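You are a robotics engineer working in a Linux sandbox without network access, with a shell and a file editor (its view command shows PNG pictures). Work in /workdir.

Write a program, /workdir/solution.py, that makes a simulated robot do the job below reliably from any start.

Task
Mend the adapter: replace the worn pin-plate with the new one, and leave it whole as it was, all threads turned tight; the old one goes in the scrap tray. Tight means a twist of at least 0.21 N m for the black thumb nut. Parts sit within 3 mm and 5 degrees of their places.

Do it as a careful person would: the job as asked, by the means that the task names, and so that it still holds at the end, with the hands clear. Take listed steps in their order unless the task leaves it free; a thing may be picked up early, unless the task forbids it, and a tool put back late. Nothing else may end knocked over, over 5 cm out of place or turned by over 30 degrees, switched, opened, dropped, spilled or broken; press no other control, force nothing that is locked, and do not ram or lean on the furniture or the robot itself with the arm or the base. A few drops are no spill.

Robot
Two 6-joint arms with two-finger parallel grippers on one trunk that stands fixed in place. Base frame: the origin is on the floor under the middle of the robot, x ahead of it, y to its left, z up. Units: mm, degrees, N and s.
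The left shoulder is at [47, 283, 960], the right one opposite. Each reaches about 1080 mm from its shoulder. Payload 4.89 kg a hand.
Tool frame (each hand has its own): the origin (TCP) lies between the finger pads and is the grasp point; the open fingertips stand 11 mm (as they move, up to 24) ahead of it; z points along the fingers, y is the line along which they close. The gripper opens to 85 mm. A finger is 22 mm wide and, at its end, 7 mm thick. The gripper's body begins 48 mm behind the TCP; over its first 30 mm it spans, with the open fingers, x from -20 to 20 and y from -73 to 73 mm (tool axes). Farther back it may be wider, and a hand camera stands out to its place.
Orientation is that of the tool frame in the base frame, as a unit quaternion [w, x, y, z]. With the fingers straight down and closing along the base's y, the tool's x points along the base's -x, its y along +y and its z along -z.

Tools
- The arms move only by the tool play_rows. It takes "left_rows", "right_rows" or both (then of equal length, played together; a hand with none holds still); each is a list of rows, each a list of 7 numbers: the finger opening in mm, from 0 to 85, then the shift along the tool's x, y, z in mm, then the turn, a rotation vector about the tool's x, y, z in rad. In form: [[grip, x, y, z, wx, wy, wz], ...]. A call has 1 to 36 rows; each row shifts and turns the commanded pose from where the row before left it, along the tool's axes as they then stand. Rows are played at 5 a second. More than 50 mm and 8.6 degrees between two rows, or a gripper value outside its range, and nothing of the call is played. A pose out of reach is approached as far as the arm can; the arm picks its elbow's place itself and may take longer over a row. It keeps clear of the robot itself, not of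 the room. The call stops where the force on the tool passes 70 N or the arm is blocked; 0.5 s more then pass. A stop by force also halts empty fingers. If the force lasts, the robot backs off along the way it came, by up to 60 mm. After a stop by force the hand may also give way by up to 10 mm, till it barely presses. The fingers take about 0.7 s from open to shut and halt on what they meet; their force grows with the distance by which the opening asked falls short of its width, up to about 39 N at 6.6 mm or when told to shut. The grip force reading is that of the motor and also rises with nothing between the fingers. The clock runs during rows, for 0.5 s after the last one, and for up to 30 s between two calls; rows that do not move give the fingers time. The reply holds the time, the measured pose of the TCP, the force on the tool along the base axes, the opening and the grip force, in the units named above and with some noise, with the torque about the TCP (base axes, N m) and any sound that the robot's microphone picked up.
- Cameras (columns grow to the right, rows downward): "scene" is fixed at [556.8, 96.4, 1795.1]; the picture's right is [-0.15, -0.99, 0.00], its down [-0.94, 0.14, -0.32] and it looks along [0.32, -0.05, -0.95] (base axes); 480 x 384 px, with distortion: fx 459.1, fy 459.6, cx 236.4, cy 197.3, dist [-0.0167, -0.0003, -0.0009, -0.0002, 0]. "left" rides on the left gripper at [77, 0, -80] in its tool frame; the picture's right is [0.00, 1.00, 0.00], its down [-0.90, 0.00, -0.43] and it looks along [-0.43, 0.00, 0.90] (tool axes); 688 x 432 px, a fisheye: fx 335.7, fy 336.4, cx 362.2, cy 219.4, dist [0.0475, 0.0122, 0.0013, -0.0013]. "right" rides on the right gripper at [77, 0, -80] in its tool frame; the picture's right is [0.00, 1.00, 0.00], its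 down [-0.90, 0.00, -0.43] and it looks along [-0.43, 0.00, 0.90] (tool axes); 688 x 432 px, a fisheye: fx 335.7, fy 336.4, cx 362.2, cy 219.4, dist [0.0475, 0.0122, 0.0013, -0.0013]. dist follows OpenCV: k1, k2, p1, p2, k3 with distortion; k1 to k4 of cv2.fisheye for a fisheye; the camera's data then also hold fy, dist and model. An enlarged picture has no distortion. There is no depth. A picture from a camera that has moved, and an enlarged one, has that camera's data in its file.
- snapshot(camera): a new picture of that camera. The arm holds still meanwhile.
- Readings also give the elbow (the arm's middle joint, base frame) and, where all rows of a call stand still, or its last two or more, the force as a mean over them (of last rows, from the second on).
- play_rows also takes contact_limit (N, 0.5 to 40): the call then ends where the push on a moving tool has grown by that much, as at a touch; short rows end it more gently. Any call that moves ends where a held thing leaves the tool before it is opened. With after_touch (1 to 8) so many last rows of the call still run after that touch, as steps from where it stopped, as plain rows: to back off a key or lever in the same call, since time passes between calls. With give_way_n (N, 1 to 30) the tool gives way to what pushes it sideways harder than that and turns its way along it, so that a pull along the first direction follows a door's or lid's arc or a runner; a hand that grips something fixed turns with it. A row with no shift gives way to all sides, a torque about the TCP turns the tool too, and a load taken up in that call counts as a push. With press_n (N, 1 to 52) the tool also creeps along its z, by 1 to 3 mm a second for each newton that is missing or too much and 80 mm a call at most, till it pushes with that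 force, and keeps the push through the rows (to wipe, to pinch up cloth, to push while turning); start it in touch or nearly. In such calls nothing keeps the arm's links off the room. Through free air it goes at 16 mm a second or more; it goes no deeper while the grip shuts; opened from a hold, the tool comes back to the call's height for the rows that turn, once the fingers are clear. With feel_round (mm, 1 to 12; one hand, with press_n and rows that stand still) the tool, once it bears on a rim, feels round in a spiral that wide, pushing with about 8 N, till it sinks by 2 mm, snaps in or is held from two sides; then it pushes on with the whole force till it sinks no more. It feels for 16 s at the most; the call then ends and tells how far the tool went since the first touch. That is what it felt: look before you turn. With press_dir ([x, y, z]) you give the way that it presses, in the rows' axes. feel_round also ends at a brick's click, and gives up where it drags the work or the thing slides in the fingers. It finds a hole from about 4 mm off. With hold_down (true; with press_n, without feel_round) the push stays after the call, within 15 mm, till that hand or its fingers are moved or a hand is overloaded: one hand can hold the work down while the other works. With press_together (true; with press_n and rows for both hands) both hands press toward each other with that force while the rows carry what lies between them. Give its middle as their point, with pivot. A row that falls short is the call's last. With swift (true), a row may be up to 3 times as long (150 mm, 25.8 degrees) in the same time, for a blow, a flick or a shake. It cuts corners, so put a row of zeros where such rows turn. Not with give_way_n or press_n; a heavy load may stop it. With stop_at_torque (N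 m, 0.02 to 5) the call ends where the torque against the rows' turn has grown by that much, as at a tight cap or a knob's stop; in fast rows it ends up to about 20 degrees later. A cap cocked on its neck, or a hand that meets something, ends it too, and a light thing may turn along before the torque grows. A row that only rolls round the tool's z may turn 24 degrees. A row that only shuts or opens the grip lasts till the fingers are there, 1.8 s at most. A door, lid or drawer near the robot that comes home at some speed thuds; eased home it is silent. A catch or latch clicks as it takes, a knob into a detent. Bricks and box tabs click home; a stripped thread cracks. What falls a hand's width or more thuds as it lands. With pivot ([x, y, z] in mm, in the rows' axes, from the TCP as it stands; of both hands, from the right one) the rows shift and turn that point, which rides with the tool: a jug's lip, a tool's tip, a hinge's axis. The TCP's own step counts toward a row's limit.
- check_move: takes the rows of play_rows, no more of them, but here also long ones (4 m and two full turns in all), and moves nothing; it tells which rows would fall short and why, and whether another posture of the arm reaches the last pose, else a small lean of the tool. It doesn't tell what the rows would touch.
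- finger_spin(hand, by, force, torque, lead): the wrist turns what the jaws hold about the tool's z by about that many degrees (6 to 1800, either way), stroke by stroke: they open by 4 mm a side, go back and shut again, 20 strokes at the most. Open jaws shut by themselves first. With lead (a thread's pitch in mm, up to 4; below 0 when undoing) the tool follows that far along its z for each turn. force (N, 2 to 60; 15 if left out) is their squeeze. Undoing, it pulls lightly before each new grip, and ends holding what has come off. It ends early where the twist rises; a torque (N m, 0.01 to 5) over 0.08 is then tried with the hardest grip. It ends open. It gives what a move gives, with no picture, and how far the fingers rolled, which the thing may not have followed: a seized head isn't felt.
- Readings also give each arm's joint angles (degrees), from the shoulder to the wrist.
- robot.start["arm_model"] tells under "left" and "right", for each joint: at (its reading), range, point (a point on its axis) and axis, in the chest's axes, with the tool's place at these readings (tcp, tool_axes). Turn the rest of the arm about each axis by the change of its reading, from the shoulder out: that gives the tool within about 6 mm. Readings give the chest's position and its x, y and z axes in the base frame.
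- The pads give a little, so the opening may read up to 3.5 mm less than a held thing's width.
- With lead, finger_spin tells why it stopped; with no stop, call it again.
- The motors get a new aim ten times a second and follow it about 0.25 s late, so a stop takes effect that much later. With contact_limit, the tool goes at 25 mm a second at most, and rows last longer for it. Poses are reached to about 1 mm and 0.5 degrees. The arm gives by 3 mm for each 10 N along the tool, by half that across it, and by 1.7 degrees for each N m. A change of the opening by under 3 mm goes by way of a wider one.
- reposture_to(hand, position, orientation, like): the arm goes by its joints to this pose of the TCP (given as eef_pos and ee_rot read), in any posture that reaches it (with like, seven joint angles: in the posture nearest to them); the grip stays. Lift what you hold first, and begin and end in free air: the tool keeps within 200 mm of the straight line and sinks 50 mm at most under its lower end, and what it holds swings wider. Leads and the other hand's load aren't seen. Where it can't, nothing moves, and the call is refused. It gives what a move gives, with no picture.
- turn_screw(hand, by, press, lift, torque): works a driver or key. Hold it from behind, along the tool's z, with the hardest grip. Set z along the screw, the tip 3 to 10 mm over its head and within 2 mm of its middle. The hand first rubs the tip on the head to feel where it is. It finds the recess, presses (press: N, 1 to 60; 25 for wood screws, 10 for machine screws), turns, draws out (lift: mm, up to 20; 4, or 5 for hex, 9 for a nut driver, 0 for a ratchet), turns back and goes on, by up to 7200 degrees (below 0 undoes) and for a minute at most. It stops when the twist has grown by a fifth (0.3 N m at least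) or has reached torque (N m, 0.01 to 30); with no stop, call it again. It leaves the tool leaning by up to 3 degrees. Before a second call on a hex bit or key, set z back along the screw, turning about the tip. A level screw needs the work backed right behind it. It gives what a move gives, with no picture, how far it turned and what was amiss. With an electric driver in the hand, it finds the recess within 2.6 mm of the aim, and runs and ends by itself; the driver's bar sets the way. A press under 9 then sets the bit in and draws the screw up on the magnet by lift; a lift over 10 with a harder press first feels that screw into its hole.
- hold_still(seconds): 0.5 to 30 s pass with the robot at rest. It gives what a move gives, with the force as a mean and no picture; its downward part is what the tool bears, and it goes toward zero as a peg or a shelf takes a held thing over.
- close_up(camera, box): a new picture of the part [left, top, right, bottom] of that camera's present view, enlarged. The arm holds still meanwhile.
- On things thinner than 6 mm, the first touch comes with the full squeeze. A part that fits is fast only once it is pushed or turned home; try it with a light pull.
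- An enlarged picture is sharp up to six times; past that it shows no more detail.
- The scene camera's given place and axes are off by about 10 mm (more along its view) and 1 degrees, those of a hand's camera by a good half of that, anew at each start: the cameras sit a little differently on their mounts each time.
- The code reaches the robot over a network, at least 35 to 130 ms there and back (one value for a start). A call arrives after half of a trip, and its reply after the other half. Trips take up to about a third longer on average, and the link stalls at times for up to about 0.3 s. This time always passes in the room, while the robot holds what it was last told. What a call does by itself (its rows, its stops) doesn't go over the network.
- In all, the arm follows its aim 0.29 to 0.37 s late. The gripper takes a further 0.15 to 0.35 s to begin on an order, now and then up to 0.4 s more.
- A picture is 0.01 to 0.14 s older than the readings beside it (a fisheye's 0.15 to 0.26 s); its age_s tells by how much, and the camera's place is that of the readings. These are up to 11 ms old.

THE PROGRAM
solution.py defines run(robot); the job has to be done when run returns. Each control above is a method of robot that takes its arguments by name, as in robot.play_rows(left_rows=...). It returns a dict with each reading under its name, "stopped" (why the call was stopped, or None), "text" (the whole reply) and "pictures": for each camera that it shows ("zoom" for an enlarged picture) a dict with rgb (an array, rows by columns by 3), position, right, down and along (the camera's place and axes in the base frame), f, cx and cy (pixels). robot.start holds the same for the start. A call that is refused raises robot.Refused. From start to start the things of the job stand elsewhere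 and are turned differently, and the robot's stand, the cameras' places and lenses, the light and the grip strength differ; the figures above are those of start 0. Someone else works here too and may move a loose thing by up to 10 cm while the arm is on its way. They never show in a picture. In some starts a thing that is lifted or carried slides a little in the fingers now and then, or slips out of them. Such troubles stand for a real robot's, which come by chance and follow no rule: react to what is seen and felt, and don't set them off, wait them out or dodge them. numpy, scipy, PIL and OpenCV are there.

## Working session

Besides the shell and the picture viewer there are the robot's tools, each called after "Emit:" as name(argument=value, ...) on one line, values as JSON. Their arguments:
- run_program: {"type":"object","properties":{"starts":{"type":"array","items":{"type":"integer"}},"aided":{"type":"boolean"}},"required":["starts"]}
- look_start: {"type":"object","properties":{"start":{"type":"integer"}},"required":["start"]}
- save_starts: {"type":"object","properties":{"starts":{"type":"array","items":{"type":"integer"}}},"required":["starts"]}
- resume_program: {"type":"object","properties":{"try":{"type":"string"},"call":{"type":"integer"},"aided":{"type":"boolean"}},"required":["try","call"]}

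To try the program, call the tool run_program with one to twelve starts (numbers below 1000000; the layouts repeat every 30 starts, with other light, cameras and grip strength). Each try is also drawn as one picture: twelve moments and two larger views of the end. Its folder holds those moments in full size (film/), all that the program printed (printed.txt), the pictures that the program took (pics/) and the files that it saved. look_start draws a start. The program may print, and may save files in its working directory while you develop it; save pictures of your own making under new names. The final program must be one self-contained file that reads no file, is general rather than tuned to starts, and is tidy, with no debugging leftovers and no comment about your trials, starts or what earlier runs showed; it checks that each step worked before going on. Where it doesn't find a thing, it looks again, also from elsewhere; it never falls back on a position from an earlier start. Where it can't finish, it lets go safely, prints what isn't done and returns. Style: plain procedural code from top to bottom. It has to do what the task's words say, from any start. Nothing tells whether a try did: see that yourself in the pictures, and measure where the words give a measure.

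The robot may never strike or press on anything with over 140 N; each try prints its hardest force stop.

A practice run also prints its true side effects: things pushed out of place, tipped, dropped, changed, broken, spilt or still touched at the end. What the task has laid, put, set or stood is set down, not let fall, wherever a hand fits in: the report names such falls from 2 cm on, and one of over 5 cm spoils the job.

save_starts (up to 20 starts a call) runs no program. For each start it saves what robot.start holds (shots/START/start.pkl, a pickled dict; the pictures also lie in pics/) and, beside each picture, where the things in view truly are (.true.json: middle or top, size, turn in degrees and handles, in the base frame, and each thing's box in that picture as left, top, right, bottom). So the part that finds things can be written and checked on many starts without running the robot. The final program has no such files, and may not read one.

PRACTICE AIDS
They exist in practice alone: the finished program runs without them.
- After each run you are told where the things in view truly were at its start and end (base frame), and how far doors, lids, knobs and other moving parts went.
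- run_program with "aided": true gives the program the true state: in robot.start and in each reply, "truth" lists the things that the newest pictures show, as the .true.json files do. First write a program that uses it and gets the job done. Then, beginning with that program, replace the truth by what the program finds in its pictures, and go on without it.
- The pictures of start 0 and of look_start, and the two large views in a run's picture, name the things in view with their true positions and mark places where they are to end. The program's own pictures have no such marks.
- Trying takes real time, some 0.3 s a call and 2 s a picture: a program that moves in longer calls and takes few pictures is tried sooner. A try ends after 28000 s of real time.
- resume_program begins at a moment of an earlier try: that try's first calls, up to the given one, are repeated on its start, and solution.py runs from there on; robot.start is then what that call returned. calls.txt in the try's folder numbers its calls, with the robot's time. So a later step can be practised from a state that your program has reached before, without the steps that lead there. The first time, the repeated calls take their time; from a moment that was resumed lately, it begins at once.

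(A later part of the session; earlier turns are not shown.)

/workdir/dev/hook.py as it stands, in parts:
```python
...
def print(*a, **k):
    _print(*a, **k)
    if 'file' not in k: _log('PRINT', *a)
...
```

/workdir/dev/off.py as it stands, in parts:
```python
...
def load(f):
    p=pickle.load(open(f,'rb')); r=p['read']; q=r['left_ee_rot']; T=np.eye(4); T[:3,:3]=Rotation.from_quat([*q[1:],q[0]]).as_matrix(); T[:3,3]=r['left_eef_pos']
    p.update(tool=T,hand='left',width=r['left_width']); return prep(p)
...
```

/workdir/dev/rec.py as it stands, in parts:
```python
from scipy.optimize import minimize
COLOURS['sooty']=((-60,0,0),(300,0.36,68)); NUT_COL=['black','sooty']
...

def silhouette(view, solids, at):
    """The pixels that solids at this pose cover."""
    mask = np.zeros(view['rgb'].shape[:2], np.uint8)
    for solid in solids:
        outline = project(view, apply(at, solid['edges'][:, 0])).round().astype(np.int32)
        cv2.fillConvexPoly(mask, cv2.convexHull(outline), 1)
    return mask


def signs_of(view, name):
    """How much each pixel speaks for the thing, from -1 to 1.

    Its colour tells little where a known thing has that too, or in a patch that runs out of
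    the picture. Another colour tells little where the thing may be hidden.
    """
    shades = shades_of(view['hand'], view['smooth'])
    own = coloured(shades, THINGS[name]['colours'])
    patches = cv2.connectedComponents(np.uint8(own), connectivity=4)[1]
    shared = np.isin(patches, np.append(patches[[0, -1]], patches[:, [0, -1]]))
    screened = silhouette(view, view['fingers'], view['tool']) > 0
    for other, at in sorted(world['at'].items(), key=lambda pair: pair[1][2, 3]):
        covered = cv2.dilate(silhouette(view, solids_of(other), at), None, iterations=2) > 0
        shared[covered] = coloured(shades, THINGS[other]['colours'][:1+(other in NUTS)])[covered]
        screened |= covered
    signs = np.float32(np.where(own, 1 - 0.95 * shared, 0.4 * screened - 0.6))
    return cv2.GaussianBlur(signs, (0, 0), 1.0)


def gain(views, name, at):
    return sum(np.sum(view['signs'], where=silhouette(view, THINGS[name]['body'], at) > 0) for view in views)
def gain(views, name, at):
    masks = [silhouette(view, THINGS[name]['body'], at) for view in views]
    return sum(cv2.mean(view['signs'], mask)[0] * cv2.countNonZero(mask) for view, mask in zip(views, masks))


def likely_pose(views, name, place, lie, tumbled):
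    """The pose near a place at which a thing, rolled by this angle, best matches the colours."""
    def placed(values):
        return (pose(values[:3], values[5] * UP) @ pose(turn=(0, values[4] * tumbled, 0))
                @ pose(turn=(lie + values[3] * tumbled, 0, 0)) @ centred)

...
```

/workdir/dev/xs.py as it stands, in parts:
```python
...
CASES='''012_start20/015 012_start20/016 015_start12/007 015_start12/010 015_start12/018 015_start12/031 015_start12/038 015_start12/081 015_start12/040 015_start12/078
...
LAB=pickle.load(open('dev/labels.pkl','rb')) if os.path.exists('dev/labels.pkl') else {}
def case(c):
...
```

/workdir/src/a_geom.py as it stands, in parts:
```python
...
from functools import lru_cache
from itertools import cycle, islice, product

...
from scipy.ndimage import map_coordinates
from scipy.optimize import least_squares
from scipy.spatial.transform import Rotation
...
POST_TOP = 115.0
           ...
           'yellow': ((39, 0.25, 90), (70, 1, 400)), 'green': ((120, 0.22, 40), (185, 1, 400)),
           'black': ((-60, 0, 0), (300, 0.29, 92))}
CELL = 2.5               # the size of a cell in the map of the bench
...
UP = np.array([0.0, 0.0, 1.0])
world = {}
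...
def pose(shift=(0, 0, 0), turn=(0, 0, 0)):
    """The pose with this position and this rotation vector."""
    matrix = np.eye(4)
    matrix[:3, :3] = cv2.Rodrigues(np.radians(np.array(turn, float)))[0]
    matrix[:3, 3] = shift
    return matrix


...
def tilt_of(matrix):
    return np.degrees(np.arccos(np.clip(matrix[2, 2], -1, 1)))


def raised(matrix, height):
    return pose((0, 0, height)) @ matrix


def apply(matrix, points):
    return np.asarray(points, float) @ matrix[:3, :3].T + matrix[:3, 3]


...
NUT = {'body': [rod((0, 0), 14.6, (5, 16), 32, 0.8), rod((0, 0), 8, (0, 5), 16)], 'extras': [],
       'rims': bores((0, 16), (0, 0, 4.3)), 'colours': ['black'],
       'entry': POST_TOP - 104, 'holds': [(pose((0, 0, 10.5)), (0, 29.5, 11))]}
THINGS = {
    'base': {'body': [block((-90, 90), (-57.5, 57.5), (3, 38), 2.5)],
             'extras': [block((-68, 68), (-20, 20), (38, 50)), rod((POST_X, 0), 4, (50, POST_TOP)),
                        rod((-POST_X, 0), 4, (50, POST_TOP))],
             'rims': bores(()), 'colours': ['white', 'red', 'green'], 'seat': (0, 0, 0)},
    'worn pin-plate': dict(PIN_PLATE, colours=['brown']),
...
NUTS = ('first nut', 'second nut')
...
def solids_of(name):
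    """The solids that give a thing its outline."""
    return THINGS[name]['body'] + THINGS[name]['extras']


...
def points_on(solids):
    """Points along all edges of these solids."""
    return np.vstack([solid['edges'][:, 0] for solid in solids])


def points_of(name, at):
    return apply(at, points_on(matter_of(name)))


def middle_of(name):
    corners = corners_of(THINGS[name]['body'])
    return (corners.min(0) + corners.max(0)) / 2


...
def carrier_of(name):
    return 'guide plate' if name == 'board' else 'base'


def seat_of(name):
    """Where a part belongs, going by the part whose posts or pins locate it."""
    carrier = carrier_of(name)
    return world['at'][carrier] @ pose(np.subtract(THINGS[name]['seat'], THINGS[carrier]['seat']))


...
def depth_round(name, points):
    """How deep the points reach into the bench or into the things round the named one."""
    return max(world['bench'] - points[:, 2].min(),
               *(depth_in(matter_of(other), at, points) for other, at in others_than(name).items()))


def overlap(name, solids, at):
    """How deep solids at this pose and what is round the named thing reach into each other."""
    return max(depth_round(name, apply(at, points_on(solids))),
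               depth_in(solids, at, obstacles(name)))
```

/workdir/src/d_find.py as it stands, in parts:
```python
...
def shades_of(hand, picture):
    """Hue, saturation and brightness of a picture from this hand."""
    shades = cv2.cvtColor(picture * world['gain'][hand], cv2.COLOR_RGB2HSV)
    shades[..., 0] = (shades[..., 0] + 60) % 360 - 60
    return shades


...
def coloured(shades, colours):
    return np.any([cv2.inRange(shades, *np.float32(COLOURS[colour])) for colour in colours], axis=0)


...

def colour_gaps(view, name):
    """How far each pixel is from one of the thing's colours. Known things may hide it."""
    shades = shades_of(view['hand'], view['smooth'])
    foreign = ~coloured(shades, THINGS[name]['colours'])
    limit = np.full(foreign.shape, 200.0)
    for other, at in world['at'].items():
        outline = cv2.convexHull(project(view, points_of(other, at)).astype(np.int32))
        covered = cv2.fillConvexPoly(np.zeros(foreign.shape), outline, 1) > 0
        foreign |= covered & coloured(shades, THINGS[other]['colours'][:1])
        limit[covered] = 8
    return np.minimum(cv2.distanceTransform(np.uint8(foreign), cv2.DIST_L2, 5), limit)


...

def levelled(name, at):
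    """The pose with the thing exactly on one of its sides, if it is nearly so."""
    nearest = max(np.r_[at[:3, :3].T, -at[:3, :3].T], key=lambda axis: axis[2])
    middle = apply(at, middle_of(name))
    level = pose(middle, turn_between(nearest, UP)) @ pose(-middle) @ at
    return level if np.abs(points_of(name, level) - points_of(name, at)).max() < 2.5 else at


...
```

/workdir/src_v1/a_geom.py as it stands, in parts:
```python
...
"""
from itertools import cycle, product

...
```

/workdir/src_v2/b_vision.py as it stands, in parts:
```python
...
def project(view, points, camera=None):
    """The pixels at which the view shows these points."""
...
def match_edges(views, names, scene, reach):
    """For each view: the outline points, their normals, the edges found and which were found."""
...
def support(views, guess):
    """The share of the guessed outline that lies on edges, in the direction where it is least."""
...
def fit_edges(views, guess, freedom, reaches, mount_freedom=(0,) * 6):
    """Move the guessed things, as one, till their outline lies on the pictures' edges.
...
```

```bash
cd /workdir; cat dev/off.py dev/t9.py dev/label.py; cat dev/mont.py dev/lg.sh; du -sh runs; df -h /workdir | tail -1
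```

```text
import pickle,sys,time,glob
for f in sorted(glob.glob('src/*.py')): exec(compile(open(f).read(),f,'exec'))
sys.path.insert(0,'dev'); from mont import mont
np.set_printoptions(suppress=True,precision=2,linewidth=200)
M0=np.eye(4); M0[:3,:3]=Rotation.from_euler('ZXY',[90,-25.46,0],degrees=True).as_matrix(); M0[:3,3]=[77,0,-80]
world.update(mount={'left':M0.copy(),'right':M0.copy()},at={},held={},bench=740.)
RUNS=sorted(glob.glob('runs/0*/data.pkl'))
def prep(p):
    p.update(fingers=finger_solids(p['width']),smooth=cv2.GaussianBlur(p['rgb'].astype(np.float32)/120,(0,0),0.9)); return p
def data(f):
    D,TR=pickle.load(open(f,'rb')); return {k:prep(v) for k,v in D.items()},TR
def load(f):
    p=pickle.load(open(f,'rb')); r=p['read']; q=r['left_ee_rot']; T=np.eye(4); T[:3,:3]=Rotation.from_quat([*q[1:],q[0]]).as_matrix(); T[:3,3]=r['left_eef_pos']
    p.update(tool=T,hand='left',width=r['left_width']); return prep(p)
def bgr(v): return v['rgb'][...,::-1].copy()
def draw(view,guess):
    im=cv2.convertScaleAbs(bgr(view),alpha=1.2)
    for v,P,n,e,f in match_edges([view],list(guess),{**world['at'],**guess},2):
        for (x,y),ok in zip(project(v,P),f): cv2.circle(im,(int(x*16),int(y*16)),24,(0,255,0) if ok else (255,0,255),-1,cv2.LINE_AA,4)
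    return im
def show(T): return np.r_[T[:3,3],turn_of(T@pose(turn=(0,0,-yaw_of(T))))[:2],yaw_of(T)]
def loadfit(f):
    d=pickle.load(open(f,'rb')); v=d['view']; v['rgb']=cv2.imdecode(v['png'],1); prep(v); world.update(d['world']); return v,d
def fits(pattern,runs='runs/011*'):
    import re
    for r in sorted(glob.glob(runs)):
        step=0;seen=set()
        for l in open(r+'/log.txt'):
            if 'STEP' in l: step=int(l.split()[3])
            if 'FIT' in l and re.search(pattern,l) and step not in seen:
                seen.add(step); yield f"{r}/f{l.split()[3]}.pkl",step
def resid(v,name,reach=6):
    sc=world['at']; P,n=contour(v,name,sc); px=project(v,P); off,ok=nearest_edges(v,px,n,reach)
    d=(P-camera_of(v)[:3,3])@camera_of(v)[:3,2]; L=apply(inv(sc[name]),P)
    nw=(n@camera_of(v)[:3,:2].T)@sc[name][:3,:3]
    return L[ok],(off*d/v['f'])[ok],nw[ok]
exec(open('dev/xs.py').read()); exec(open('dev/rec.py').read())
from scipy.spatial import cKDTree
def dist(name,a,b): 
    P=points_on(THINGS[name]['body']); return cKDTree(apply(a,P)).query(apply(b,P))[0].max()
OUT={}
for c in CASES[int(sys.argv[1])::2]:
    d=case(c); V=d['views']
    for name,at in LAB[c].items():
        if norm(at[:2,3]-d['place'])<130:
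            t=time.time()
            for v in V: v['signs']=signs_of(v,name)
            G=[likely_pose(V,name,d['place'],lie,tu) for tu in (0,1) for lie in (0,90,180,270)]; ev=lambda a:gain(V,name,a)/gain(V,name,at)
            OUT[c,name]=G
            print(c[9:],name[:5],'%.0f |'%gain(V,name,at),' '.join('%.0f/%.0f'%(dist(name,g,at),100*ev(g)) for g in G),'%.0fs'%(time.time()-t))
        world['at'][name]=at
pickle.dump(OUT,open(f'dev/rough{sys.argv[1]}.pkl','wb'))
exec(open('dev/xs.py').read())
import os
L=pickle.load(open('dev/labels.pkl','rb')) if os.path.exists('dev/labels.pkl') else {}
for c in CASES:
    if c in L: continue
    d=loadx(path(c)); L[c]={}
    names=['guide plate','board'] if d['name'] in('guide plate','board') else [d['name']]
    for n in names: world['at'].pop(n,None)
    for name in names:
        t=truth_of(d,name)
        if t is None: print(c,name,'no truth'); continue
        G=[pose(t['centre'],t['tilt']*np.r_[w,0])@pose(turn=(0,0,t['yaw']+180))@pose((0,0,-HZ[name])) for w in (circle(24) if t['tilt']%180 else [np.array([np.cos(np.radians(t['yaw'])),np.sin(np.radians(t['yaw']))])])]
        g=max(G,key=lambda a:support(d['views'],{name:a}))
        g=fit_edges(d['views'],{name:g},(1,1,1)+((2,2,1) if t['tilt']%180 else (0,0,1)),(3,2,2))[name]
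        L[c][name]=g; print(c,name,show(g),'%.2f'%support(d['views'],{name:g}),'gap %.1f'%depth_round(name,points_of(name,g)),len(d['views'])); world['at'][name]=g
pickle.dump(L,open('dev/labels.pkl','wb'))
import sys,cv2,numpy as np
def mont(files,cols,out,scale=1.0):
    ims=[cv2.imread(f) if isinstance(f,str) else f for f in files]
    ims=[cv2.resize(i,None,fx=scale,fy=scale,interpolation=cv2.INTER_AREA if scale<1 else cv2.INTER_CUBIC) for i in ims]
    h=max(i.shape[0] for i in ims);w=max(i.shape[1] for i in ims)
    rows=(len(ims)+cols-1)//cols
    M=np.zeros((rows*h,cols*w,3),np.uint8)
    for k,i in enumerate(ims):
        M[(k//cols)*h:(k//cols)*h+i.shape[0],(k%cols)*w:(k%cols)*w+i.shape[1]]=i
    cv2.imwrite(out,M)
if __name__=='__main__':
    mont(sys.argv[4:],int(sys.argv[2]),sys.argv[1],float(sys.argv[3]))
#!/bin/bash
# lg.sh run step [grep]
awk "/STEP $2 /{p=1;print;next} /STEP/{p=0} p" runs/$1/log.txt | sed 's/  */ /g; s/stopped in row \([0-9]*\) ([a-z]* hand): the force on.*/TOUCH\1/; s/stopped in row \([0-9]*\) ([a-z]* hand): the torque.*/TORQUE\1/; s/ move / /; s/,//g' | grep -E "${3:-.}" | cut -c1-${4:-170}
5.4G	runs
/dev/vda        252G  6.9G   75G   9% /
```

```bash
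cd /workdir; sed -i "s/THINGS\[other\]\['colours'\]\[:1+(other in NUTS)\]/THINGS[other]['colours'][:1]+NUT_COL/" dev/rec.py
cat > dev/t10.py <<'E'
exec(open('dev/xs.py').read()); exec(open('dev/rec.py').read())
from scipy.spatial import cKDTree
def dist(name,a,b): 
    P=np.r_[points_on(solids_of(name)),THINGS[name]['rims'][:,0]]; return max(cKDTree(apply(a,P)).query(apply(b,P))[0].max(),cKDTree(apply(b,P)).query(apply(a,P))[0].max())
def edge_feats(views,guess):
    offs=[]
    for v,P,n,e,f in match_edges(views,list(guess),{**world['at'],**guess},2):
        offs.append(np.where(f,norm(project(v,P)-e,axis=1),9))
    return np.concatenate(offs+[[9]])
OUT={}
for c in CASES[int(sys.argv[1])::2]:
    d=case(c); V=d['views']
    for name,at in LAB[c].items():
        t=time.time()
        for v in V: v['signs']=signs_of(v,name)
        pivot=pose(middle_of(name)); C=[]
        for tu in (0,1):
            for lie in (0,90,180,270):
                g=likely_pose(V,name,d['place'],lie,tu)
                for yaw in ((0,180) if name not in NUTS+('bridge',) else (0,)):
                    C.append((('flat','tumb')[tu]+str(lie),g@pivot@pose(turn=(0,0,yaw))@inv(pivot),(10,10,10,10*tu,10*tu,10)))
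        if carrier_of(name) in world['at']:
            for h in np.arange(0,THINGS[name]['entry']+2,7): C.append(('seat%d'%h,seat_of(name)@pose(h*UP),(2,2,6,5,5,2) if h else (2,2,1,0,0,2)))
        C.append(('true',at,(1,1,1,1,1,1)))
        R=[]
        for tag,g,fr in C:
            f=fit_edges(V,{name:g},fr,(10,6,4,3,2))[name]
            R.append(dict(tag=tag,at=f,d=dist(name,f,at),gain=gain(V,name,f),area=sum(cv2.countNonZero(silhouette(v,THINGS[name]['body'],f)) for v in V),sup=support(V,{name:f}),offs=edge_feats(V,{name:f}),gap=overlap(name,solids_of(name),f)))
        OUT[c,name]=R
        print(c,name,'%.0f'%norm(at[:2,3]-d['place']),'best d %.1f'%min(r['d'] for r in R[:-1]),'%.0fs'%(time.time()-t),flush=True)
        world['at'][name]=at
pickle.dump(OUT,open(f'dev/cand{sys.argv[1]}.pkl','wb'))
E
export OMP_NUM_THREADS=1 OPENBLAS_NUM_THREADS=1; (python dev/t10.py 0 > /tmp/a0.txt 2>&1 & python dev/t10.py 1 > /tmp/a1.txt 2>&1; wait); cat /tmp/a0.txt /tmp/a1.txt | sort
```

```text
012_start20/015 board 1 best d 0.4 5s
012_start20/015 guide plate 1 best d 0.2 6s
012_start20/016 board 1 best d 0.3 5s
012_start20/016 guide plate 1 best d 0.3 6s
015_start12/007 first nut 12 best d 1.5 4s
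015_start12/010 first nut 5 best d 0.5 4s
015_start12/018 first nut 15 best d 1.7 4s
015_start12/031 bridge 57 best d 0.2 6s
015_start12/038 board 48 best d 0.4 5s
015_start12/038 guide plate 49 best d 9.2 5s
015_start12/040 board 48 best d 0.2 5s
015_start12/040 guide plate 50 best d 0.7 5s
015_start12/078 board 1 best d 0.3 5s
015_start12/078 guide plate 162 best d 6.0 5s
015_start12/081 board 162 best d 0.3 5s
015_start12/081 guide plate 1 best d 11.1 5s
015_start13/010 second nut 27 best d 1.5 4s
015_start13/014 second nut 4 best d 1.7 4s
015_start13/041 bridge 49 best d 0.3 5s
015_start13/042 bridge 3 best d 0.3 5s
015_start13/063 worn pin-plate 67 best d 0.3 5s
015_start15/007 first nut 7 best d 7.1 4s
015_start15/026 bridge 1 best d 0.1 5s
015_start19/013 bridge 1 best d 0.3 5s
015_start19/015 bridge 67 best d 0.5 5s
015_start19/029 new pin-plate 44 best d 2.4 5s
015_start19/043 bridge 45 best d 0.2 5s
015_start19/045 bridge 0 best d 0.3 5s
015_start21/016 board 33 best d 0.5 4s
015_start21/016 guide plate 37 best d 0.4 5s
015_start21/018 board 33 best d 0.3 4s
015_start21/018 guide plate 37 best d 0.8 4s
015_start21/327 board 16 best d 0.3 4s
015_start21/327 guide plate 18 best d 0.4 5s
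015_start22/016 board 36 best d 0.4 4s
015_start22/016 guide plate 36 best d 0.8 4s
015_start22/018 board 36 best d 0.1 4s
015_start22/018 guide plate 36 best d 1.1 4s
015_start23/019 worn pin-plate 64 best d 0.3 5s
015_start23/033 bridge 2 best d 0.5 5s
015_start23/053 worn pin-plate 25 best d 0.5 5s
015_start6/010 second nut 22 best d 1.3 4s
015_start6/016 second nut 2 best d 0.3 3s
015_start6/025 board 10 best d 0.1 4s
015_start6/025 guide plate 10 best d 0.2 4s
015_start6/027 board 10 best d 0.1 4s
015_start6/027 guide plate 10 best d 0.1 4s
015_start7/019 worn pin-plate 2 best d 0.2 5s
015_start7/043 first nut 36 best d 1.7 3s
015_start7/055 first nut 3 best d 1.7 4s
015_start7/091 first nut 2 best d 1.8 3s
015_start8/007 first nut 9 best d 1.5 4s
015_start8/010 first nut 5 best d 1.3 4s
015_start8/020 first nut 19 best d 1.1 4s
015_start8/032 board 22 best d 0.2 4s
015_start8/032 guide plate 23 best d 0.4 4s
015_start8/034 board 22 best d 0.1 4s
015_start8/034 guide plate 23 best d 0.6 4s
```

```bash
cd /workdir; cat > dev/t11.py <<'E'
exec(open('dev/xs.py').read())
O={**pickle.load(open('dev/cand0.pkl','rb')),**pickle.load(open('dev/cand1.pkl','rb'))}
def feats(r,R):
    g=r['gain']/max(x['gain'] for x in R[:-1]); e=np.exp(-(r['offs']/1.0)**2)
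    return g,r['gain']/max(r['area'],1),r['sup'],e.mean(),(e-0.3).sum()/max((np.exp(-(x['offs']/1.0)**2)-0.3).sum() for x in R[:-1]),r['gap']
def merit(r,R):
    g,fill,sup,em,es,gap=feats(r,R)
    return 0.5*g+0.5*es+em-np.interp(abs(gap),(1.5,5.5,60),(0,0.2,0.7))-0.04*r['tag'].startswith('tumb')
bad=0
for (c,name),R in sorted(O.items()):
    lim=2.5
    good=[r for r in R[:-1] if r['d']<lim] or [R[-1]]; wrong=[r for r in R[:-1] if r['d']>=lim]
    a=max(good,key=lambda r:merit(r,R)); b=max(wrong,key=lambda r:merit(r,R))
    f=lambda r:'%-7s d%5.1f m%.2f g%.2f fill%.2f s%.2f e%.2f E%.2f gap%5.1f'%(r['tag'],r['d'],merit(r,R),*feats(r,R))
    x=merit(b,R)>merit(a,R); bad+=x
    print('%-7s %-5s'%(c[9:],name[:5]),f(a),'|',f(b),'XX'*int(x))
print(bad)
E
python dev/t11.py
```

```text
20/015  board seat7   d  0.9 m1.73 g1.00 fill0.45 s0.97 e0.73 E1.00 gap  0.3 | flat0   d  7.9 m1.32 g1.00 fill0.45 s0.84 e0.54 E0.57 gap  0.1 
20/015  guide seat7   d  0.9 m1.63 g1.00 fill0.79 s0.95 e0.76 E1.00 gap  4.1 | seat14  d 10.5 m1.04 g0.88 fill0.75 s0.79 e0.53 E0.48 gap  4.8 
20/016  board seat7   d  0.8 m1.70 g1.00 fill0.45 s0.96 e0.70 E1.00 gap  0.3 | flat0   d  7.9 m1.33 g1.00 fill0.45 s0.82 e0.53 E0.59 gap  0.1 
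20/016  guide seat7   d  0.6 m1.56 g1.00 fill0.79 s0.97 e0.69 E1.00 gap  4.0 | flat180 d  2.5 m1.39 g1.00 fill0.79 s0.94 e0.61 E0.79 gap  3.9 
12/007  first flat0   d  1.5 m1.75 g0.94 fill0.58 s0.98 e0.78 E1.00 gap -0.1 | tumb0   d  5.5 m1.20 g0.96 fill0.64 s0.98 e0.53 E0.49 gap  1.8 
12/010  first flat0   d  0.5 m1.78 g1.00 fill0.60 s0.98 e0.78 E1.00 gap  0.2 | tumb0   d  9.0 m1.33 g1.00 fill0.61 s0.88 e0.61 E0.63 gap  2.6 
12/018  first flat0   d  1.7 m1.75 g0.93 fill0.58 s0.98 e0.79 E1.00 gap -0.3 | tumb0   d  5.8 m1.18 g0.96 fill0.65 s0.98 e0.51 E0.46 gap  1.5 
12/031  bridg flat0   d  0.4 m1.54 g1.00 fill0.54 s0.96 e0.78 E1.00 gap  9.3 | flat270 d 23.2 m0.83 g0.95 fill0.56 s0.58 e0.44 E0.31 gap  9.3 
12/038  board seat7   d  0.5 m1.76 g1.00 fill0.53 s0.96 e0.76 E1.00 gap  0.3 | tumb0   d  7.8 m1.37 g1.00 fill0.54 s0.87 e0.59 E0.64 gap  0.8 
12/038  guide true    d  0.4 m2.02 g1.04 fill0.82 s0.94 e0.79 E1.43 gap  0.1 | tumb0   d 10.6 m1.60 g1.00 fill0.85 s0.86 e0.64 E1.00 gap  0.0 
12/040  board seat7   d  0.3 m1.79 g1.00 fill0.54 s0.96 e0.79 E1.00 gap  0.1 | tumb0   d  7.7 m1.40 g1.00 fill0.54 s0.86 e0.62 E0.65 gap  0.4 
12/040  guide tumb180 d  0.7 m1.78 g1.00 fill0.81 s0.93 e0.82 E1.00 gap -0.4 | tumb0   d 10.3 m1.46 g0.96 fill0.84 s0.85 e0.67 E0.70 gap -0.4 
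12/078  board flat0   d  0.3 m1.78 g1.00 fill0.48 s0.98 e0.78 E1.00 gap -0.3 | flat0   d  7.7 m1.42 g1.00 fill0.48 s0.87 e0.60 E0.63 gap -0.1 
12/078  guide true    d  0.4 m2.23 g1.01 fill0.66 s0.97 e0.87 E1.69 gap -0.4 | tumb180 d  6.6 m1.55 g1.00 fill0.69 s0.86 e0.65 E1.00 gap  2.5 
12/081  board flat0   d  0.3 m1.78 g1.00 fill0.38 s0.98 e0.78 E1.00 gap  0.4 | flat0   d  7.8 m1.39 g1.00 fill0.38 s0.84 e0.59 E0.60 gap  0.4 
12/081  guide true    d  0.5 m2.04 g1.04 fill0.88 s0.98 e0.84 E1.37 gap -0.2 | tumb180 d 11.1 m1.66 g1.00 fill0.90 s0.85 e0.70 E1.00 gap  0.6 
13/010  secon flat0   d  1.5 m1.76 g0.97 fill0.65 s0.98 e0.77 E1.00 gap  0.3 | tumb0   d  4.2 m1.48 g1.00 fill0.69 s0.98 e0.64 E0.76 gap  1.5 
13/014  secon flat0   d  1.7 m1.75 g0.95 fill0.62 s0.98 e0.77 E1.00 gap -0.3 | tumb0   d  4.3 m1.49 g0.98 fill0.67 s0.98 e0.66 E0.77 gap  1.0 
13/041  bridg flat0   d  0.3 m1.68 g0.91 fill0.55 s0.94 e0.73 E1.00 gap  0.1 | tumb270 d 13.0 m1.20 g1.00 fill0.68 s0.74 e0.61 E0.70 gap  7.0 
13/042  bridg flat0   d  0.3 m1.62 g0.87 fill0.52 s0.95 e0.69 E1.00 gap  0.1 | tumb180 d 23.5 m0.91 g0.98 fill0.67 s0.61 e0.38 E0.22 gap  2.2 
13/063  worn  flat180 d  0.3 m1.71 g1.00 fill0.61 s0.99 e0.71 E1.00 gap -0.1 | flat180 d  2.5 m1.50 g1.00 fill0.61 s0.81 e0.62 E0.77 gap -0.2 
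15/007  first true    d  0.1 m1.82 g0.93 fill0.43 s0.90 e0.60 E1.51 gap -0.1 | tumb0   d  7.3 m1.50 g1.00 fill0.50 s0.88 e0.54 E1.00 gap  0.2 
15/026  bridg seat0   d  0.1 m1.52 g1.00 fill0.68 s0.94 e0.75 E1.00 gap  9.1 | seat14  d  8.8 m0.78 g0.74 fill0.48 s0.67 e0.46 E0.37 gap  9.1 
19/013  bridg flat0   d  0.3 m1.64 g0.83 fill0.43 s0.92 e0.73 E1.00 gap  0.1 | tumb90  d 21.5 m0.98 g0.98 fill0.59 s0.52 e0.40 E0.27 gap  1.3 
19/015  bridg flat0   d  0.5 m1.65 g0.84 fill0.41 s0.92 e0.73 E1.00 gap -0.4 | tumb0   d 16.8 m0.88 g1.00 fill0.59 s0.65 e0.47 E0.38 gap  9.5 
19/029  new p tumb270 d  2.4 m1.72 g1.00 fill0.86 s0.91 e0.76 E1.00 gap  0.3 | tumb0   d  2.6 m1.72 g1.00 fill0.86 s0.92 e0.76 E1.00 gap  0.3 XX
19/043  bridg flat180 d  0.2 m1.70 g1.00 fill0.52 s0.93 e0.70 E1.00 gap -0.5 | tumb270 d 25.2 m0.92 g0.96 fill0.47 s0.65 e0.43 E0.27 gap  3.2 
19/045  bridg flat180 d  0.3 m1.68 g1.00 fill0.44 s0.94 e0.69 E0.98 gap -0.4 | tumb0   d 15.3 m0.85 g0.91 fill0.42 s0.52 e0.48 E0.38 gap  9.6 
21/016  board seat0   d  0.5 m1.77 g1.00 fill0.46 s0.97 e0.77 E0.99 gap  0.0 | seat7   d  3.4 m1.41 g0.98 fill0.43 s0.96 e0.60 E0.64 gap  0.5 
21/016  guide tumb180 d  0.4 m1.83 g1.00 fill0.55 s0.98 e0.87 E1.00 gap  0.5 | flat0   d 38.2 m0.81 g0.89 fill0.54 s0.86 e0.48 E0.27 gap 10.4 
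21/018  board tumb0   d  0.3 m1.72 g1.00 fill0.47 s0.96 e0.76 E1.00 gap  0.8 | seat7   d  3.3 m1.34 g0.98 fill0.44 s0.96 e0.57 E0.58 gap -0.1 
21/018  guide tumb0   d  0.8 m1.79 g1.00 fill0.56 s0.97 e0.83 E1.00 gap  0.6 | tumb90  d 30.0 m0.82 g0.93 fill0.53 s0.60 e0.56 E0.44 gap 25.2 
21/327  board seat0   d  0.3 m1.76 g1.00 fill0.46 s0.97 e0.76 E0.99 gap -0.1 | tumb180 d 13.5 m1.34 g1.00 fill0.47 s0.93 e0.70 E0.69 gap  4.7 
21/327  guide tumb0   d  0.4 m1.80 g1.00 fill0.49 s0.99 e0.84 E1.00 gap  0.6 | tumb270 d 22.9 m0.90 g0.92 fill0.46 s0.67 e0.57 E0.45 gap 18.4 
22/016  board seat0   d  0.4 m1.67 g1.00 fill0.46 s0.95 e0.67 E1.00 gap -0.2 | seat7   d  3.2 m1.40 g0.97 fill0.43 s0.94 e0.56 E0.70 gap  0.6 
22/016  guide flat180 d  0.8 m1.71 g1.00 fill0.19 s0.91 e0.71 E1.00 gap -1.1 | flat0   d  2.7 m1.54 g1.00 fill0.19 s0.84 e0.64 E0.81 gap -1.1 
22/018  board flat0   d  0.6 m1.57 g0.99 fill0.46 s0.95 e0.57 E1.00 gap -0.8 | flat0   d  8.4 m1.30 g0.99 fill0.46 s0.88 e0.48 E0.65 gap -0.8 
22/018  guide flat0   d  1.1 m1.60 g1.00 fill0.18 s0.91 e0.60 E1.00 gap -0.9 | flat0   d  3.0 m1.44 g1.00 fill0.18 s0.84 e0.54 E0.79 gap -0.8 
23/019  worn  flat180 d  0.3 m1.80 g1.00 fill0.56 s0.99 e0.80 E1.00 gap -0.3 | flat0   d  2.6 m1.67 g1.00 fill0.56 s0.91 e0.74 E0.87 gap -0.3 
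23/033  bridg tumb0   d  0.5 m1.47 g1.00 fill0.30 s0.95 e0.75 E1.00 gap  9.5 | seat42  d  7.8 m0.75 g0.93 fill0.29 s0.69 e0.40 E0.23 gap  8.7 
23/053  worn  flat180 d  0.5 m1.74 g0.98 fill0.63 s0.93 e0.74 E1.00 gap -0.2 | flat180 d  2.7 m1.52 g0.98 fill0.63 s0.85 e0.64 E0.77 gap -0.2 
6/010   secon flat180 d  1.3 m1.65 g0.97 fill0.66 s0.91 e0.67 E1.00 gap  0.6 | flat0   d  6.9 m1.38 g0.97 fill0.67 s0.93 e0.69 E0.78 gap  5.4 
6/016   secon flat90  d  0.3 m1.68 g0.99 fill0.32 s0.86 e0.69 E0.99 gap -0.6 | flat270 d  6.5 m1.05 g0.78 fill0.25 s0.75 e0.46 E0.40 gap -0.3 
6/025   board seat0   d  0.1 m1.64 g0.99 fill0.48 s0.95 e0.65 E0.99 gap  0.5 | tumb180 d 14.6 m1.42 g1.00 fill0.49 s0.95 e0.76 E0.75 gap  5.0 
6/025   guide flat180 d  0.2 m1.69 g1.00 fill0.85 s0.84 e0.69 E1.00 gap -0.4 | tumb180 d  9.6 m1.53 g0.96 fill0.88 s0.89 e0.65 E0.89 gap  0.8 
6/027   board tumb0   d  1.1 m1.66 g1.00 fill0.48 s0.96 e0.70 E1.00 gap  1.3 | tumb0   d  7.7 m1.38 g1.00 fill0.48 s0.87 e0.57 E0.71 gap  1.6 
6/027   guide flat180 d  0.2 m1.72 g1.00 fill0.85 s0.88 e0.72 E1.00 gap -0.4 | tumb0   d 10.1 m1.51 g0.95 fill0.86 s0.88 e0.65 E0.84 gap  0.9 
7/019   worn  flat0   d  0.2 m1.81 g1.00 fill0.57 s0.96 e0.82 E0.98 gap -0.1 | flat180 d  2.5 m1.62 g0.99 fill0.57 s0.84 e0.72 E0.80 gap -0.2 
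7/043   first flat180 d  1.7 m1.69 g0.90 fill0.48 s0.94 e0.74 E1.00 gap -0.1 | flat0   d  6.1 m1.37 g0.90 fill0.48 s0.93 e0.73 E0.71 gap  4.8 
7/055   first flat180 d  1.7 m1.65 g0.87 fill0.40 s0.93 e0.72 E1.00 gap -0.1 | flat0   d  6.2 m1.35 g0.87 fill0.40 s0.95 e0.72 E0.73 gap  5.0 
7/091   first flat180 d  1.8 m1.71 g0.88 fill0.42 s0.92 e0.77 E1.00 gap  0.1 | flat0   d  6.5 m1.39 g0.88 fill0.42 s0.95 e0.77 E0.73 gap  5.1 
8/007   first flat0   d  1.5 m1.75 g0.97 fill0.67 s0.98 e0.77 E1.00 gap -0.2 | tumb0   d  4.4 m1.44 g0.99 fill0.71 s0.97 e0.62 E0.71 gap  1.1 
8/010   first flat0   d  1.3 m1.77 g0.99 fill0.67 s0.98 e0.78 E1.00 gap -0.2 | tumb0   d  4.4 m1.40 g1.00 fill0.71 s0.98 e0.61 E0.66 gap  1.2 
8/020   first flat0   d  1.1 m1.77 g0.97 fill0.69 s0.98 e0.78 E1.00 gap  0.0 | tumb0   d  3.9 m1.53 g0.98 fill0.73 s0.98 e0.68 E0.80 gap  1.6 
8/032   board seat0   d  0.2 m1.68 g1.00 fill0.52 s0.96 e0.68 E1.00 gap -0.2 | flat0   d  7.9 m1.35 g1.00 fill0.52 s0.90 e0.54 E0.62 gap -0.2 
8/032   guide flat180 d  0.4 m1.72 g1.00 fill0.84 s0.91 e0.72 E1.00 gap -0.4 | flat0   d  3.2 m1.43 g1.00 fill0.84 s0.84 e0.59 E0.69 gap -0.0 
8/034   board flat0   d  0.1 m1.68 g1.00 fill0.52 s0.98 e0.70 E0.97 gap  0.0 | flat0   d  7.8 m1.43 g1.00 fill0.52 s0.90 e0.58 E0.69 gap  0.1 
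8/034   guide flat0   d  0.6 m1.72 g1.00 fill0.85 s0.91 e0.72 E1.00 gap -0.5 | flat180 d  2.6 m1.57 g1.00 fill0.84 s0.83 e0.65 E0.84 gap -0.5 
1
```

```bash
cd /workdir; cp -r src src_v3; python - <<'E'
import re
s=open('src/d_find.py').read()
i=s.index("def colour_gaps"); j=s.index("def levelled")
s=s[:i]+'''def silhouette(view, solids, at):
    """The pixels that solids at this pose cover."""
    mask = np.zeros(view['rgb'].shape[:2], np.uint8)
    for solid in solids:
        outline = project(view, apply(at, points_on([solid]))).round().astype(np.int32)
        cv2.fillConvexPoly(mask, cv2.convexHull(outline), 1)
    return mask


def signs_of(view, name):
    """How much each pixel speaks for the thing, from -1 to 1.

    Its colour tells little where a known thing has that too, or in a patch that runs out of
    the picture. Another colour tells little where the thing may be hidden.
    """
    shades = shades_of(view['hand'], view['smooth'])
    own = coloured(shades, THINGS[name]['colours'])
    patches = cv2.connectedComponents(np.uint8(own), connectivity=4)[1]
    shared = np.isin(patches, np.append(patches[[0, -1]], patches[:, [0, -1]]))
    screened = silhouette(view, view['fingers'], view['tool']) > 0
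    for other, at in sorted(world['at'].items(), key=lambda pair: pair[1][2, 3]):
        covered = cv2.dilate(silhouette(view, solids_of(other), at), None, iterations=2) > 0
        shared[covered] = coloured(shades, THINGS[other]['colours'][:1] + NUT['colours'])[covered]
        screened |= covered
    signs = np.float32(np.where(own, 1 - 0.95 * shared, 0.4 * screened - 0.6))
    return cv2.GaussianBlur(signs, (0, 0), 1.0)


def colour_evidence(views, name, at):
    """The sum of the signs in the pixels that a thing at this pose would cover."""
    masks = [silhouette(view, THINGS[name]['body'], at) for view in views]
    return sum(cv2.mean(view['signs'], mask)[0] * cv2.countNonZero(mask)
               for view, mask in zip(views, masks))


def edge_evidence(views, name, at):
    """For each point of the outline of a thing at this pose, how well it lies on an edge."""
    matches = match_edges(views, [name], {**world['at'], name: at}, 2)
    return np.hstack([0] + [found * np.exp(-norm(project(view, points) - edges, axis=1) ** 2)
                            for view, points, _, edges, found in matches])


def likely_pose(views, name, place, lie, tumbled):
    """The pose near a place at which a thing, rolled by this angle, best matches the colours."""
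    def placed(values):
        return (pose(values[:3], values[5] * UP) @ pose(turn=(0, values[4] * tumbled, 0))
                @ pose(turn=(lie + values[3] * tumbled, 0, 0)) @ pose(-middle_of(name)))

    def loss(values):
        return -colour_evidence(views, name, placed(values))

    random = np.random.default_rng(lie)
    middles = random.uniform((-150, -150, 0), (150, 150, POST_TOP + 20), (100000, 3))
    middles += (*place, world['bench'])
    signs = sum(map_coordinates(view['signs'], project(view, middles).T[::-1], order=0)
                for view in views)
    middles = middles[np.argsort(-random.normal(signs, 0.3))[:150]]
    best = min(np.c_[middles, random.uniform(-1, 1, middles.shape) * (30, 40, 180)], key=loss)
    for step in (15, 5):
        options = {'initial_simplex': np.r_[[best], best + step * np.eye(6)], 'maxfev': 150}
        best = minimize(loss, best, method='Nelder-Mead', options=options).x
    return placed(best)


def possible_poses(views, name, place):
    """Poses that fit the views: on the thing's posts, or near a place on any side or tumbled."""
    def fitted(at, tilt):
        return fit_edges(views, {name: at}, (10, 10, 10, tilt, tilt, 10), (10, 6, 4, 3, 2))[name]

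    for height in np.arange(0, THINGS[name]['entry'] + 2, 7):
        yield fitted(seat_of(name) @ pose(height * UP), 5 * (height > 0))
    for lie, tumbled in product((0, 90, 180, 270), (False, True)):
        rough = likely_pose(views, name, place, lie, tumbled)
        for at in (rough, rough @ pose(turn=180 * UP)):
            yield fitted(at, 10 * tumbled)
            if not tumbled:
                yield fitted(raised(at, world['bench'] - points_of(name, at)[:, 2].min()), 0)


def recognise(views, name, place):
    """The pose in which the views show a thing near a place, or None."""
    def merit(at):
        """The evidence for a pose, less if the thing would float or sink into something."""
        gap = max(depth_round(name, points_of(name, at)), -overlap(name, solids_of(name), at))
        return (max(colour_evidence(views, name, at), 0) * np.sum(edge_evidence(views, name, at) - 0.4)
                * np.interp(gap, (1.5, 5.5, 60), (1, 0.7, 0.2)))

    views = [dict(view, signs=signs_of(view, name)) for view in views]
    at = max(possible_poses(views, name, place), key=merit)
    return at


'''+s[j:]
open('src/d_find.py','w').write(s)
s=open('src/a_geom.py').read()
s=s.replace("import least_squares","import minimize").replace("cycle, islice, product","cycle, product")
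s=s.replace("'black': ((-60, 0, 0), (300, 0.29, 92))}","'grey': ((-60, 0, 0), (300, 0.29, 92)), 'black': ((-60, 0, 0), (300, 0.36, 68))}")
s=s.replace("'colours': ['black'],","'colours': ['black', 'grey'],")
open('src/a_geom.py','w').write(s)
E
cat > dev/t12.py <<'E'
exec(open('dev/xs.py').read())
from scipy.spatial import cKDTree
def dist(name,a,b): 
    P=np.r_[points_on(solids_of(name)),THINGS[name]['rims'][:,0]]; return max(cKDTree(apply(a,P)).query(apply(b,P))[0].max(),cKDTree(apply(b,P)).query(apply(a,P))[0].max())
def desc(V,name,f):
    if f is None: return 'None'
    W=[dict(v,signs=signs_of(v,name)) for v in V]; e=edge_evidence(V,name,f); area=sum(cv2.countNonZero(silhouette(v,THINGS[name]['body'],f)) for v in V)
    return 'fill %.2f em %.2f n %4d sup %.2f tilt %3.0f gap %4.1f'%(colour_evidence(W,name,f)/max(area,1),e.mean(),len(e),support(V,{name:f}),tilt_of(f),max(depth_round(name, points_of(name, f)), -overlap(name, solids_of(name), f)))
for c in (CASES[int(sys.argv[1])::2] if len(sys.argv[1])==1 else sys.argv[1:]):
    d=case(c); V=d['views']
    for name,at in LAB[c].items():
        t=time.time(); f=recognise(V,name,d['place']); t=time.time()-t
        s='%-7s %-5s %3.0f d %5.1f '%(c[9:],name[:5],norm(at[:2,3]-d['place']),dist(name,f,at) if f is not None else -1)+desc(V,name,f)
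        THINGS['alias']=dict(THINGS[name]); world['at']['alias']=at
        f=recognise(V,name,d['place']); print(s,'| NEG',desc(V,name,f),'%.0fs'%t,flush=True); del world['at']['alias']
        world['at'][name]=at
E
export OMP_NUM_THREADS=1 OPENBLAS_NUM_THREADS=1; (python dev/t12.py 0 > /tmp/a0.txt 2>&1 & python dev/t12.py 1 > /tmp/a1.txt 2>&1; wait); cat /tmp/a0.txt /tmp/a1.txt | sort
```

```text
12/007  first  12 d   1.5 fill 0.58 em 0.78 n  213 sup 0.98 tilt   0 gap  0.1 | NEG fill -0.15 em 0.33 n   79 sup 0.55 tilt   0 gap  4.5 4s
12/010  first   5 d   0.7 fill 0.60 em 0.79 n  213 sup 0.98 tilt   0 gap  0.2 | NEG fill -0.30 em 0.39 n  117 sup 0.64 tilt   0 gap  0.2 4s
12/018  first  15 d   1.7 fill 0.58 em 0.79 n  213 sup 0.98 tilt   0 gap  0.4 | NEG fill -0.15 em 0.00 n    1 sup 0.00 tilt   0 gap  0.0 4s
12/031  bridg  57 d   0.4 fill 0.54 em 0.78 n  610 sup 0.96 tilt   0 gap -0.4 | NEG fill 0.00 em 0.68 n   82 sup 0.77 tilt  80 gap 18.0 6s
12/038  board  48 d   0.4 fill 0.54 em 0.76 n  812 sup 0.96 tilt   9 gap  0.4 | NEG fill 0.01 em 0.40 n  232 sup 0.73 tilt 127 gap 26.3 5s
12/038  guide  49 d  10.6 fill 0.85 em 0.64 n  758 sup 0.86 tilt  14 gap  0.0 | NEG fill 0.23 em 0.79 n  759 sup 0.95 tilt 170 gap  0.3 5s
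12/040  board  48 d   0.2 fill 0.54 em 0.79 n  812 sup 0.96 tilt   9 gap  0.2 | NEG fill -0.04 em 0.79 n  812 sup 0.96 tilt   9 gap  0.3 5s
12/040  guide  50 d   0.7 fill 0.81 em 0.82 n  764 sup 0.93 tilt 171 gap  0.4 | NEG fill 0.23 em 0.83 n  764 sup 0.92 tilt 171 gap  0.1 6s
12/078  board   1 d   0.3 fill 0.48 em 0.78 n  812 sup 0.98 tilt   0 gap  0.3 | NEG fill -0.20 em 0.21 n  626 sup 0.39 tilt   9 gap  7.2 7s
12/078  guide 162 d   6.6 fill 0.69 em 0.65 n  640 sup 0.86 tilt 167 gap  2.5 | NEG fill 0.22 em 0.50 n  492 sup 0.64 tilt 150 gap 20.2 6s
12/081  board 162 d   0.4 fill 0.38 em 0.78 n  607 sup 0.98 tilt   0 gap  0.4 | NEG fill -0.20 em 0.15 n  811 sup 0.34 tilt   9 gap  1.1 5s
12/081  guide   1 d  11.1 fill 0.90 em 0.70 n  793 sup 0.85 tilt 165 gap  0.6 | NEG fill 0.18 em 0.60 n  341 sup 0.86 tilt  26 gap 24.0 5s
13/010  secon  27 d   1.5 fill 0.65 em 0.77 n  213 sup 0.98 tilt   0 gap  0.3 | NEG fill -0.13 em 0.35 n   77 sup 0.61 tilt   0 gap  0.4 6s
13/014  secon   4 d   1.7 fill 0.62 em 0.77 n  213 sup 0.98 tilt   0 gap  0.4 | NEG fill -0.15 em 0.36 n   61 sup 0.52 tilt   0 gap  3.5 6s
13/041  bridg  49 d   0.3 fill 0.55 em 0.73 n  849 sup 0.94 tilt   0 gap  0.1 | NEG fill 0.05 em 0.73 n  849 sup 0.94 tilt   0 gap  0.2 8s
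13/042  bridg   3 d   0.3 fill 0.52 em 0.69 n  915 sup 0.95 tilt   0 gap  0.1 | NEG fill 0.08 em 0.69 n  914 sup 0.95 tilt   0 gap  0.1 8s
13/063  worn   67 d   0.6 fill 0.61 em 0.71 n  723 sup 0.99 tilt   1 gap  0.2 | NEG fill -0.20 em 0.82 n   95 sup 0.80 tilt   0 gap  3.9 6s
15/007  first   7 d   7.3 fill 0.50 em 0.54 n  236 sup 0.88 tilt  48 gap  0.2 | NEG fill -0.35 em 0.46 n  106 sup 0.71 tilt   0 gap -2.3 5s
15/026  bridg   1 d   0.2 fill 0.68 em 0.75 n  831 sup 0.93 tilt   0 gap -0.4 | NEG fill -0.01 em 0.75 n  831 sup 0.94 tilt   0 gap  0.1 7s
19/013  bridg   1 d   0.3 fill 0.43 em 0.73 n  919 sup 0.92 tilt   0 gap  0.1 | NEG fill -0.32 em 0.30 n  331 sup 0.47 tilt   0 gap  3.2 7s
19/015  bridg  67 d   0.5 fill 0.41 em 0.73 n  837 sup 0.92 tilt   0 gap  0.4 | NEG fill -0.34 em 0.41 n  310 sup 0.57 tilt   0 gap -1.7 7s
19/029  new p  44 d   2.6 fill 0.86 em 0.76 n  777 sup 0.92 tilt  18 gap  0.3 | NEG fill 0.03 em 0.57 n  659 sup 0.74 tilt  14 gap  4.4 6s
19/043  bridg  45 d   0.2 fill 0.52 em 0.70 n 1020 sup 0.93 tilt 180 gap  0.5 | NEG fill -0.32 em 0.20 n  842 sup 0.46 tilt   0 gap -3.1 8s
19/045  bridg   0 d   0.7 fill 0.44 em 0.69 n 1022 sup 0.94 tilt 179 gap  0.2 | NEG fill -0.29 em 0.32 n  407 sup 0.51 tilt   0 gap  4.9 7s
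20/015  board   1 d   0.8 fill 0.45 em 0.73 n  726 sup 0.97 tilt   1 gap  0.5 | NEG fill -0.06 em 0.71 n  726 sup 0.96 tilt   0 gap  0.2 4s
20/015  guide   1 d   0.9 fill 0.79 em 0.77 n  698 sup 0.96 tilt 179 gap -0.3 | NEG fill 0.22 em 0.77 n  698 sup 0.96 tilt 179 gap  0.0 5s
20/016  board   1 d   0.7 fill 0.45 em 0.70 n  725 sup 0.96 tilt   1 gap  0.4 | NEG fill -0.06 em 0.68 n  725 sup 0.96 tilt   0 gap  0.2 4s
20/016  guide   1 d   0.7 fill 0.79 em 0.69 n  697 sup 0.97 tilt 180 gap -0.5 | NEG fill 0.22 em 0.69 n  697 sup 0.97 tilt   0 gap  0.2 5s
21/016  board  33 d   0.5 fill 0.47 em 0.78 n  812 sup 0.96 tilt  17 gap  0.4 | NEG fill -0.06 em 0.77 n  811 sup 0.96 tilt  17 gap  0.2 5s
21/016  guide  37 d   0.4 fill 0.55 em 0.87 n  757 sup 0.98 tilt 163 gap  0.1 | NEG fill 0.22 em 0.87 n  757 sup 0.98 tilt  17 gap  0.2 6s
21/018  board  33 d   0.3 fill 0.47 em 0.76 n  812 sup 0.96 tilt  17 gap  0.8 | NEG fill -0.06 em 0.73 n  811 sup 0.95 tilt  17 gap  0.4 5s
21/018  guide  37 d   0.8 fill 0.56 em 0.83 n  758 sup 0.97 tilt  17 gap  0.6 | NEG fill 0.21 em 0.69 n  567 sup 0.78 tilt 163 gap  5.6 6s
21/327  board  16 d   0.4 fill 0.47 em 0.77 n  811 sup 0.96 tilt  19 gap  0.0 | NEG fill -0.06 em 0.77 n  811 sup 0.96 tilt  19 gap  0.1 5s
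21/327  guide  18 d   0.4 fill 0.49 em 0.84 n  756 sup 0.99 tilt  19 gap  0.2 | NEG fill 0.24 em 0.84 n  756 sup 0.99 tilt 161 gap  0.2 6s
22/016  board  36 d   0.5 fill 0.46 em 0.68 n  799 sup 0.95 tilt   0 gap  0.3 | NEG fill -0.05 em 0.68 n  799 sup 0.95 tilt   0 gap  0.4 5s
22/016  guide  36 d   0.8 fill 0.19 em 0.71 n  769 sup 0.91 tilt 180 gap  1.1 | NEG fill 0.22 em 0.72 n  769 sup 0.91 tilt 179 gap  0.2 5s
22/018  board  36 d   0.5 fill 0.46 em 0.58 n  810 sup 0.96 tilt   0 gap  0.7 | NEG fill -0.05 em 0.58 n  810 sup 0.96 tilt   0 gap  0.4 5s
22/018  guide  36 d   1.1 fill 0.18 em 0.60 n  771 sup 0.91 tilt 180 gap  0.9 | NEG fill 0.21 em 0.60 n  772 sup 0.92 tilt 180 gap  0.9 6s
23/019  worn   64 d   0.3 fill 0.56 em 0.80 n  624 sup 0.99 tilt 180 gap  0.3 | NEG fill -0.20 em 0.46 n  408 sup 0.71 tilt   0 gap -3.2 6s
23/033  bridg   2 d   0.5 fill 0.30 em 0.75 n  552 sup 0.95 tilt  12 gap -4.1 | NEG fill -0.19 em 0.29 n  610 sup 0.59 tilt   0 gap  0.9 7s
23/053  worn   25 d   0.5 fill 0.63 em 0.74 n  724 sup 0.93 tilt   0 gap  0.1 | NEG fill 0.00 em 0.79 n  139 sup 0.87 tilt 113 gap 62.7 6s
6/010   secon  22 d   1.1 fill 0.66 em 0.67 n  293 sup 0.92 tilt 180 gap  0.6 | NEG fill 0.02 em 0.56 n  110 sup 0.68 tilt  67 gap 10.6 5s
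6/016   secon   2 d   0.6 fill 0.33 em 0.69 n  300 sup 0.88 tilt  89 gap  0.6 | NEG fill -0.16 em 0.45 n   40 sup 0.82 tilt   0 gap -0.0 5s
6/025   board  10 d   1.4 fill 0.49 em 0.69 n  729 sup 0.94 tilt   2 gap  1.8 | NEG fill -0.05 em 0.64 n  603 sup 0.94 tilt   0 gap  1.2 5s
6/025   guide  10 d   0.2 fill 0.85 em 0.70 n  793 sup 0.84 tilt   0 gap  0.4 | NEG fill 0.23 em 0.69 n  793 sup 0.84 tilt   0 gap  0.1 5s
6/027   board  10 d   1.1 fill 0.48 em 0.70 n  742 sup 0.96 tilt   2 gap  1.3 | NEG fill -0.05 em 0.65 n  811 sup 0.94 tilt   0 gap  0.5 5s
6/027   guide  10 d   0.2 fill 0.85 em 0.72 n  793 sup 0.88 tilt 180 gap  0.4 | NEG fill 0.22 em 0.73 n  793 sup 0.88 tilt 179 gap  0.5 5s
7/019   worn    2 d   0.9 fill 0.58 em 0.83 n  789 sup 0.96 tilt   1 gap  0.4 | NEG fill -0.20 em 0.53 n  238 sup 0.62 tilt   0 gap  0.5 5s
7/043   first  36 d   1.7 fill 0.48 em 0.74 n  293 sup 0.94 tilt 180 gap  0.1 | NEG fill -0.31 em 0.19 n  104 sup 0.29 tilt   0 gap  1.0 5s
7/055   first   3 d   1.7 fill 0.40 em 0.72 n  293 sup 0.92 tilt 180 gap  0.0 | NEG fill -0.11 em 0.37 n   26 sup 0.53 tilt   0 gap -1.2 5s
7/091   first   2 d   1.8 fill 0.42 em 0.77 n  293 sup 0.91 tilt 180 gap  0.1 | NEG fill -0.21 em 0.29 n   52 sup 0.50 tilt   0 gap -0.8 5s
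8/007   first   9 d   1.5 fill 0.67 em 0.78 n  213 sup 0.98 tilt   0 gap  0.2 | NEG fill -0.11 em 0.40 n   21 sup 0.60 tilt   0 gap  0.3 5s
8/010   first   5 d   1.3 fill 0.67 em 0.78 n  213 sup 0.98 tilt   0 gap  0.2 | NEG fill -0.18 em 0.36 n   45 sup 0.57 tilt   0 gap -2.1 5s
8/020   first  19 d   0.9 fill 0.69 em 0.78 n  213 sup 0.98 tilt   0 gap  0.0 | NEG fill 0.05 em 0.69 n   17 sup 0.68 tilt 180 gap  3.5 5s
8/032   board  22 d   0.5 fill 0.52 em 0.68 n  810 sup 0.97 tilt   1 gap  0.0 | NEG fill -0.04 em 0.68 n  810 sup 0.97 tilt   0 gap  0.2 5s
8/032   guide  23 d   0.4 fill 0.84 em 0.72 n  773 sup 0.91 tilt 180 gap  0.4 | NEG fill 0.23 em 0.72 n  773 sup 0.91 tilt   0 gap  0.2 5s
8/034   board  22 d   0.6 fill 0.53 em 0.71 n  811 sup 0.97 tilt   1 gap  0.4 | NEG fill -0.04 em 0.70 n  811 sup 0.97 tilt   0 gap  0.1 4s
8/034   guide  23 d   0.6 fill 0.85 em 0.72 n  772 sup 0.91 tilt   0 gap  0.5 | NEG fill 0.24 em 0.73 n  772 sup 0.90 tilt 180 gap  0.6 5s
```

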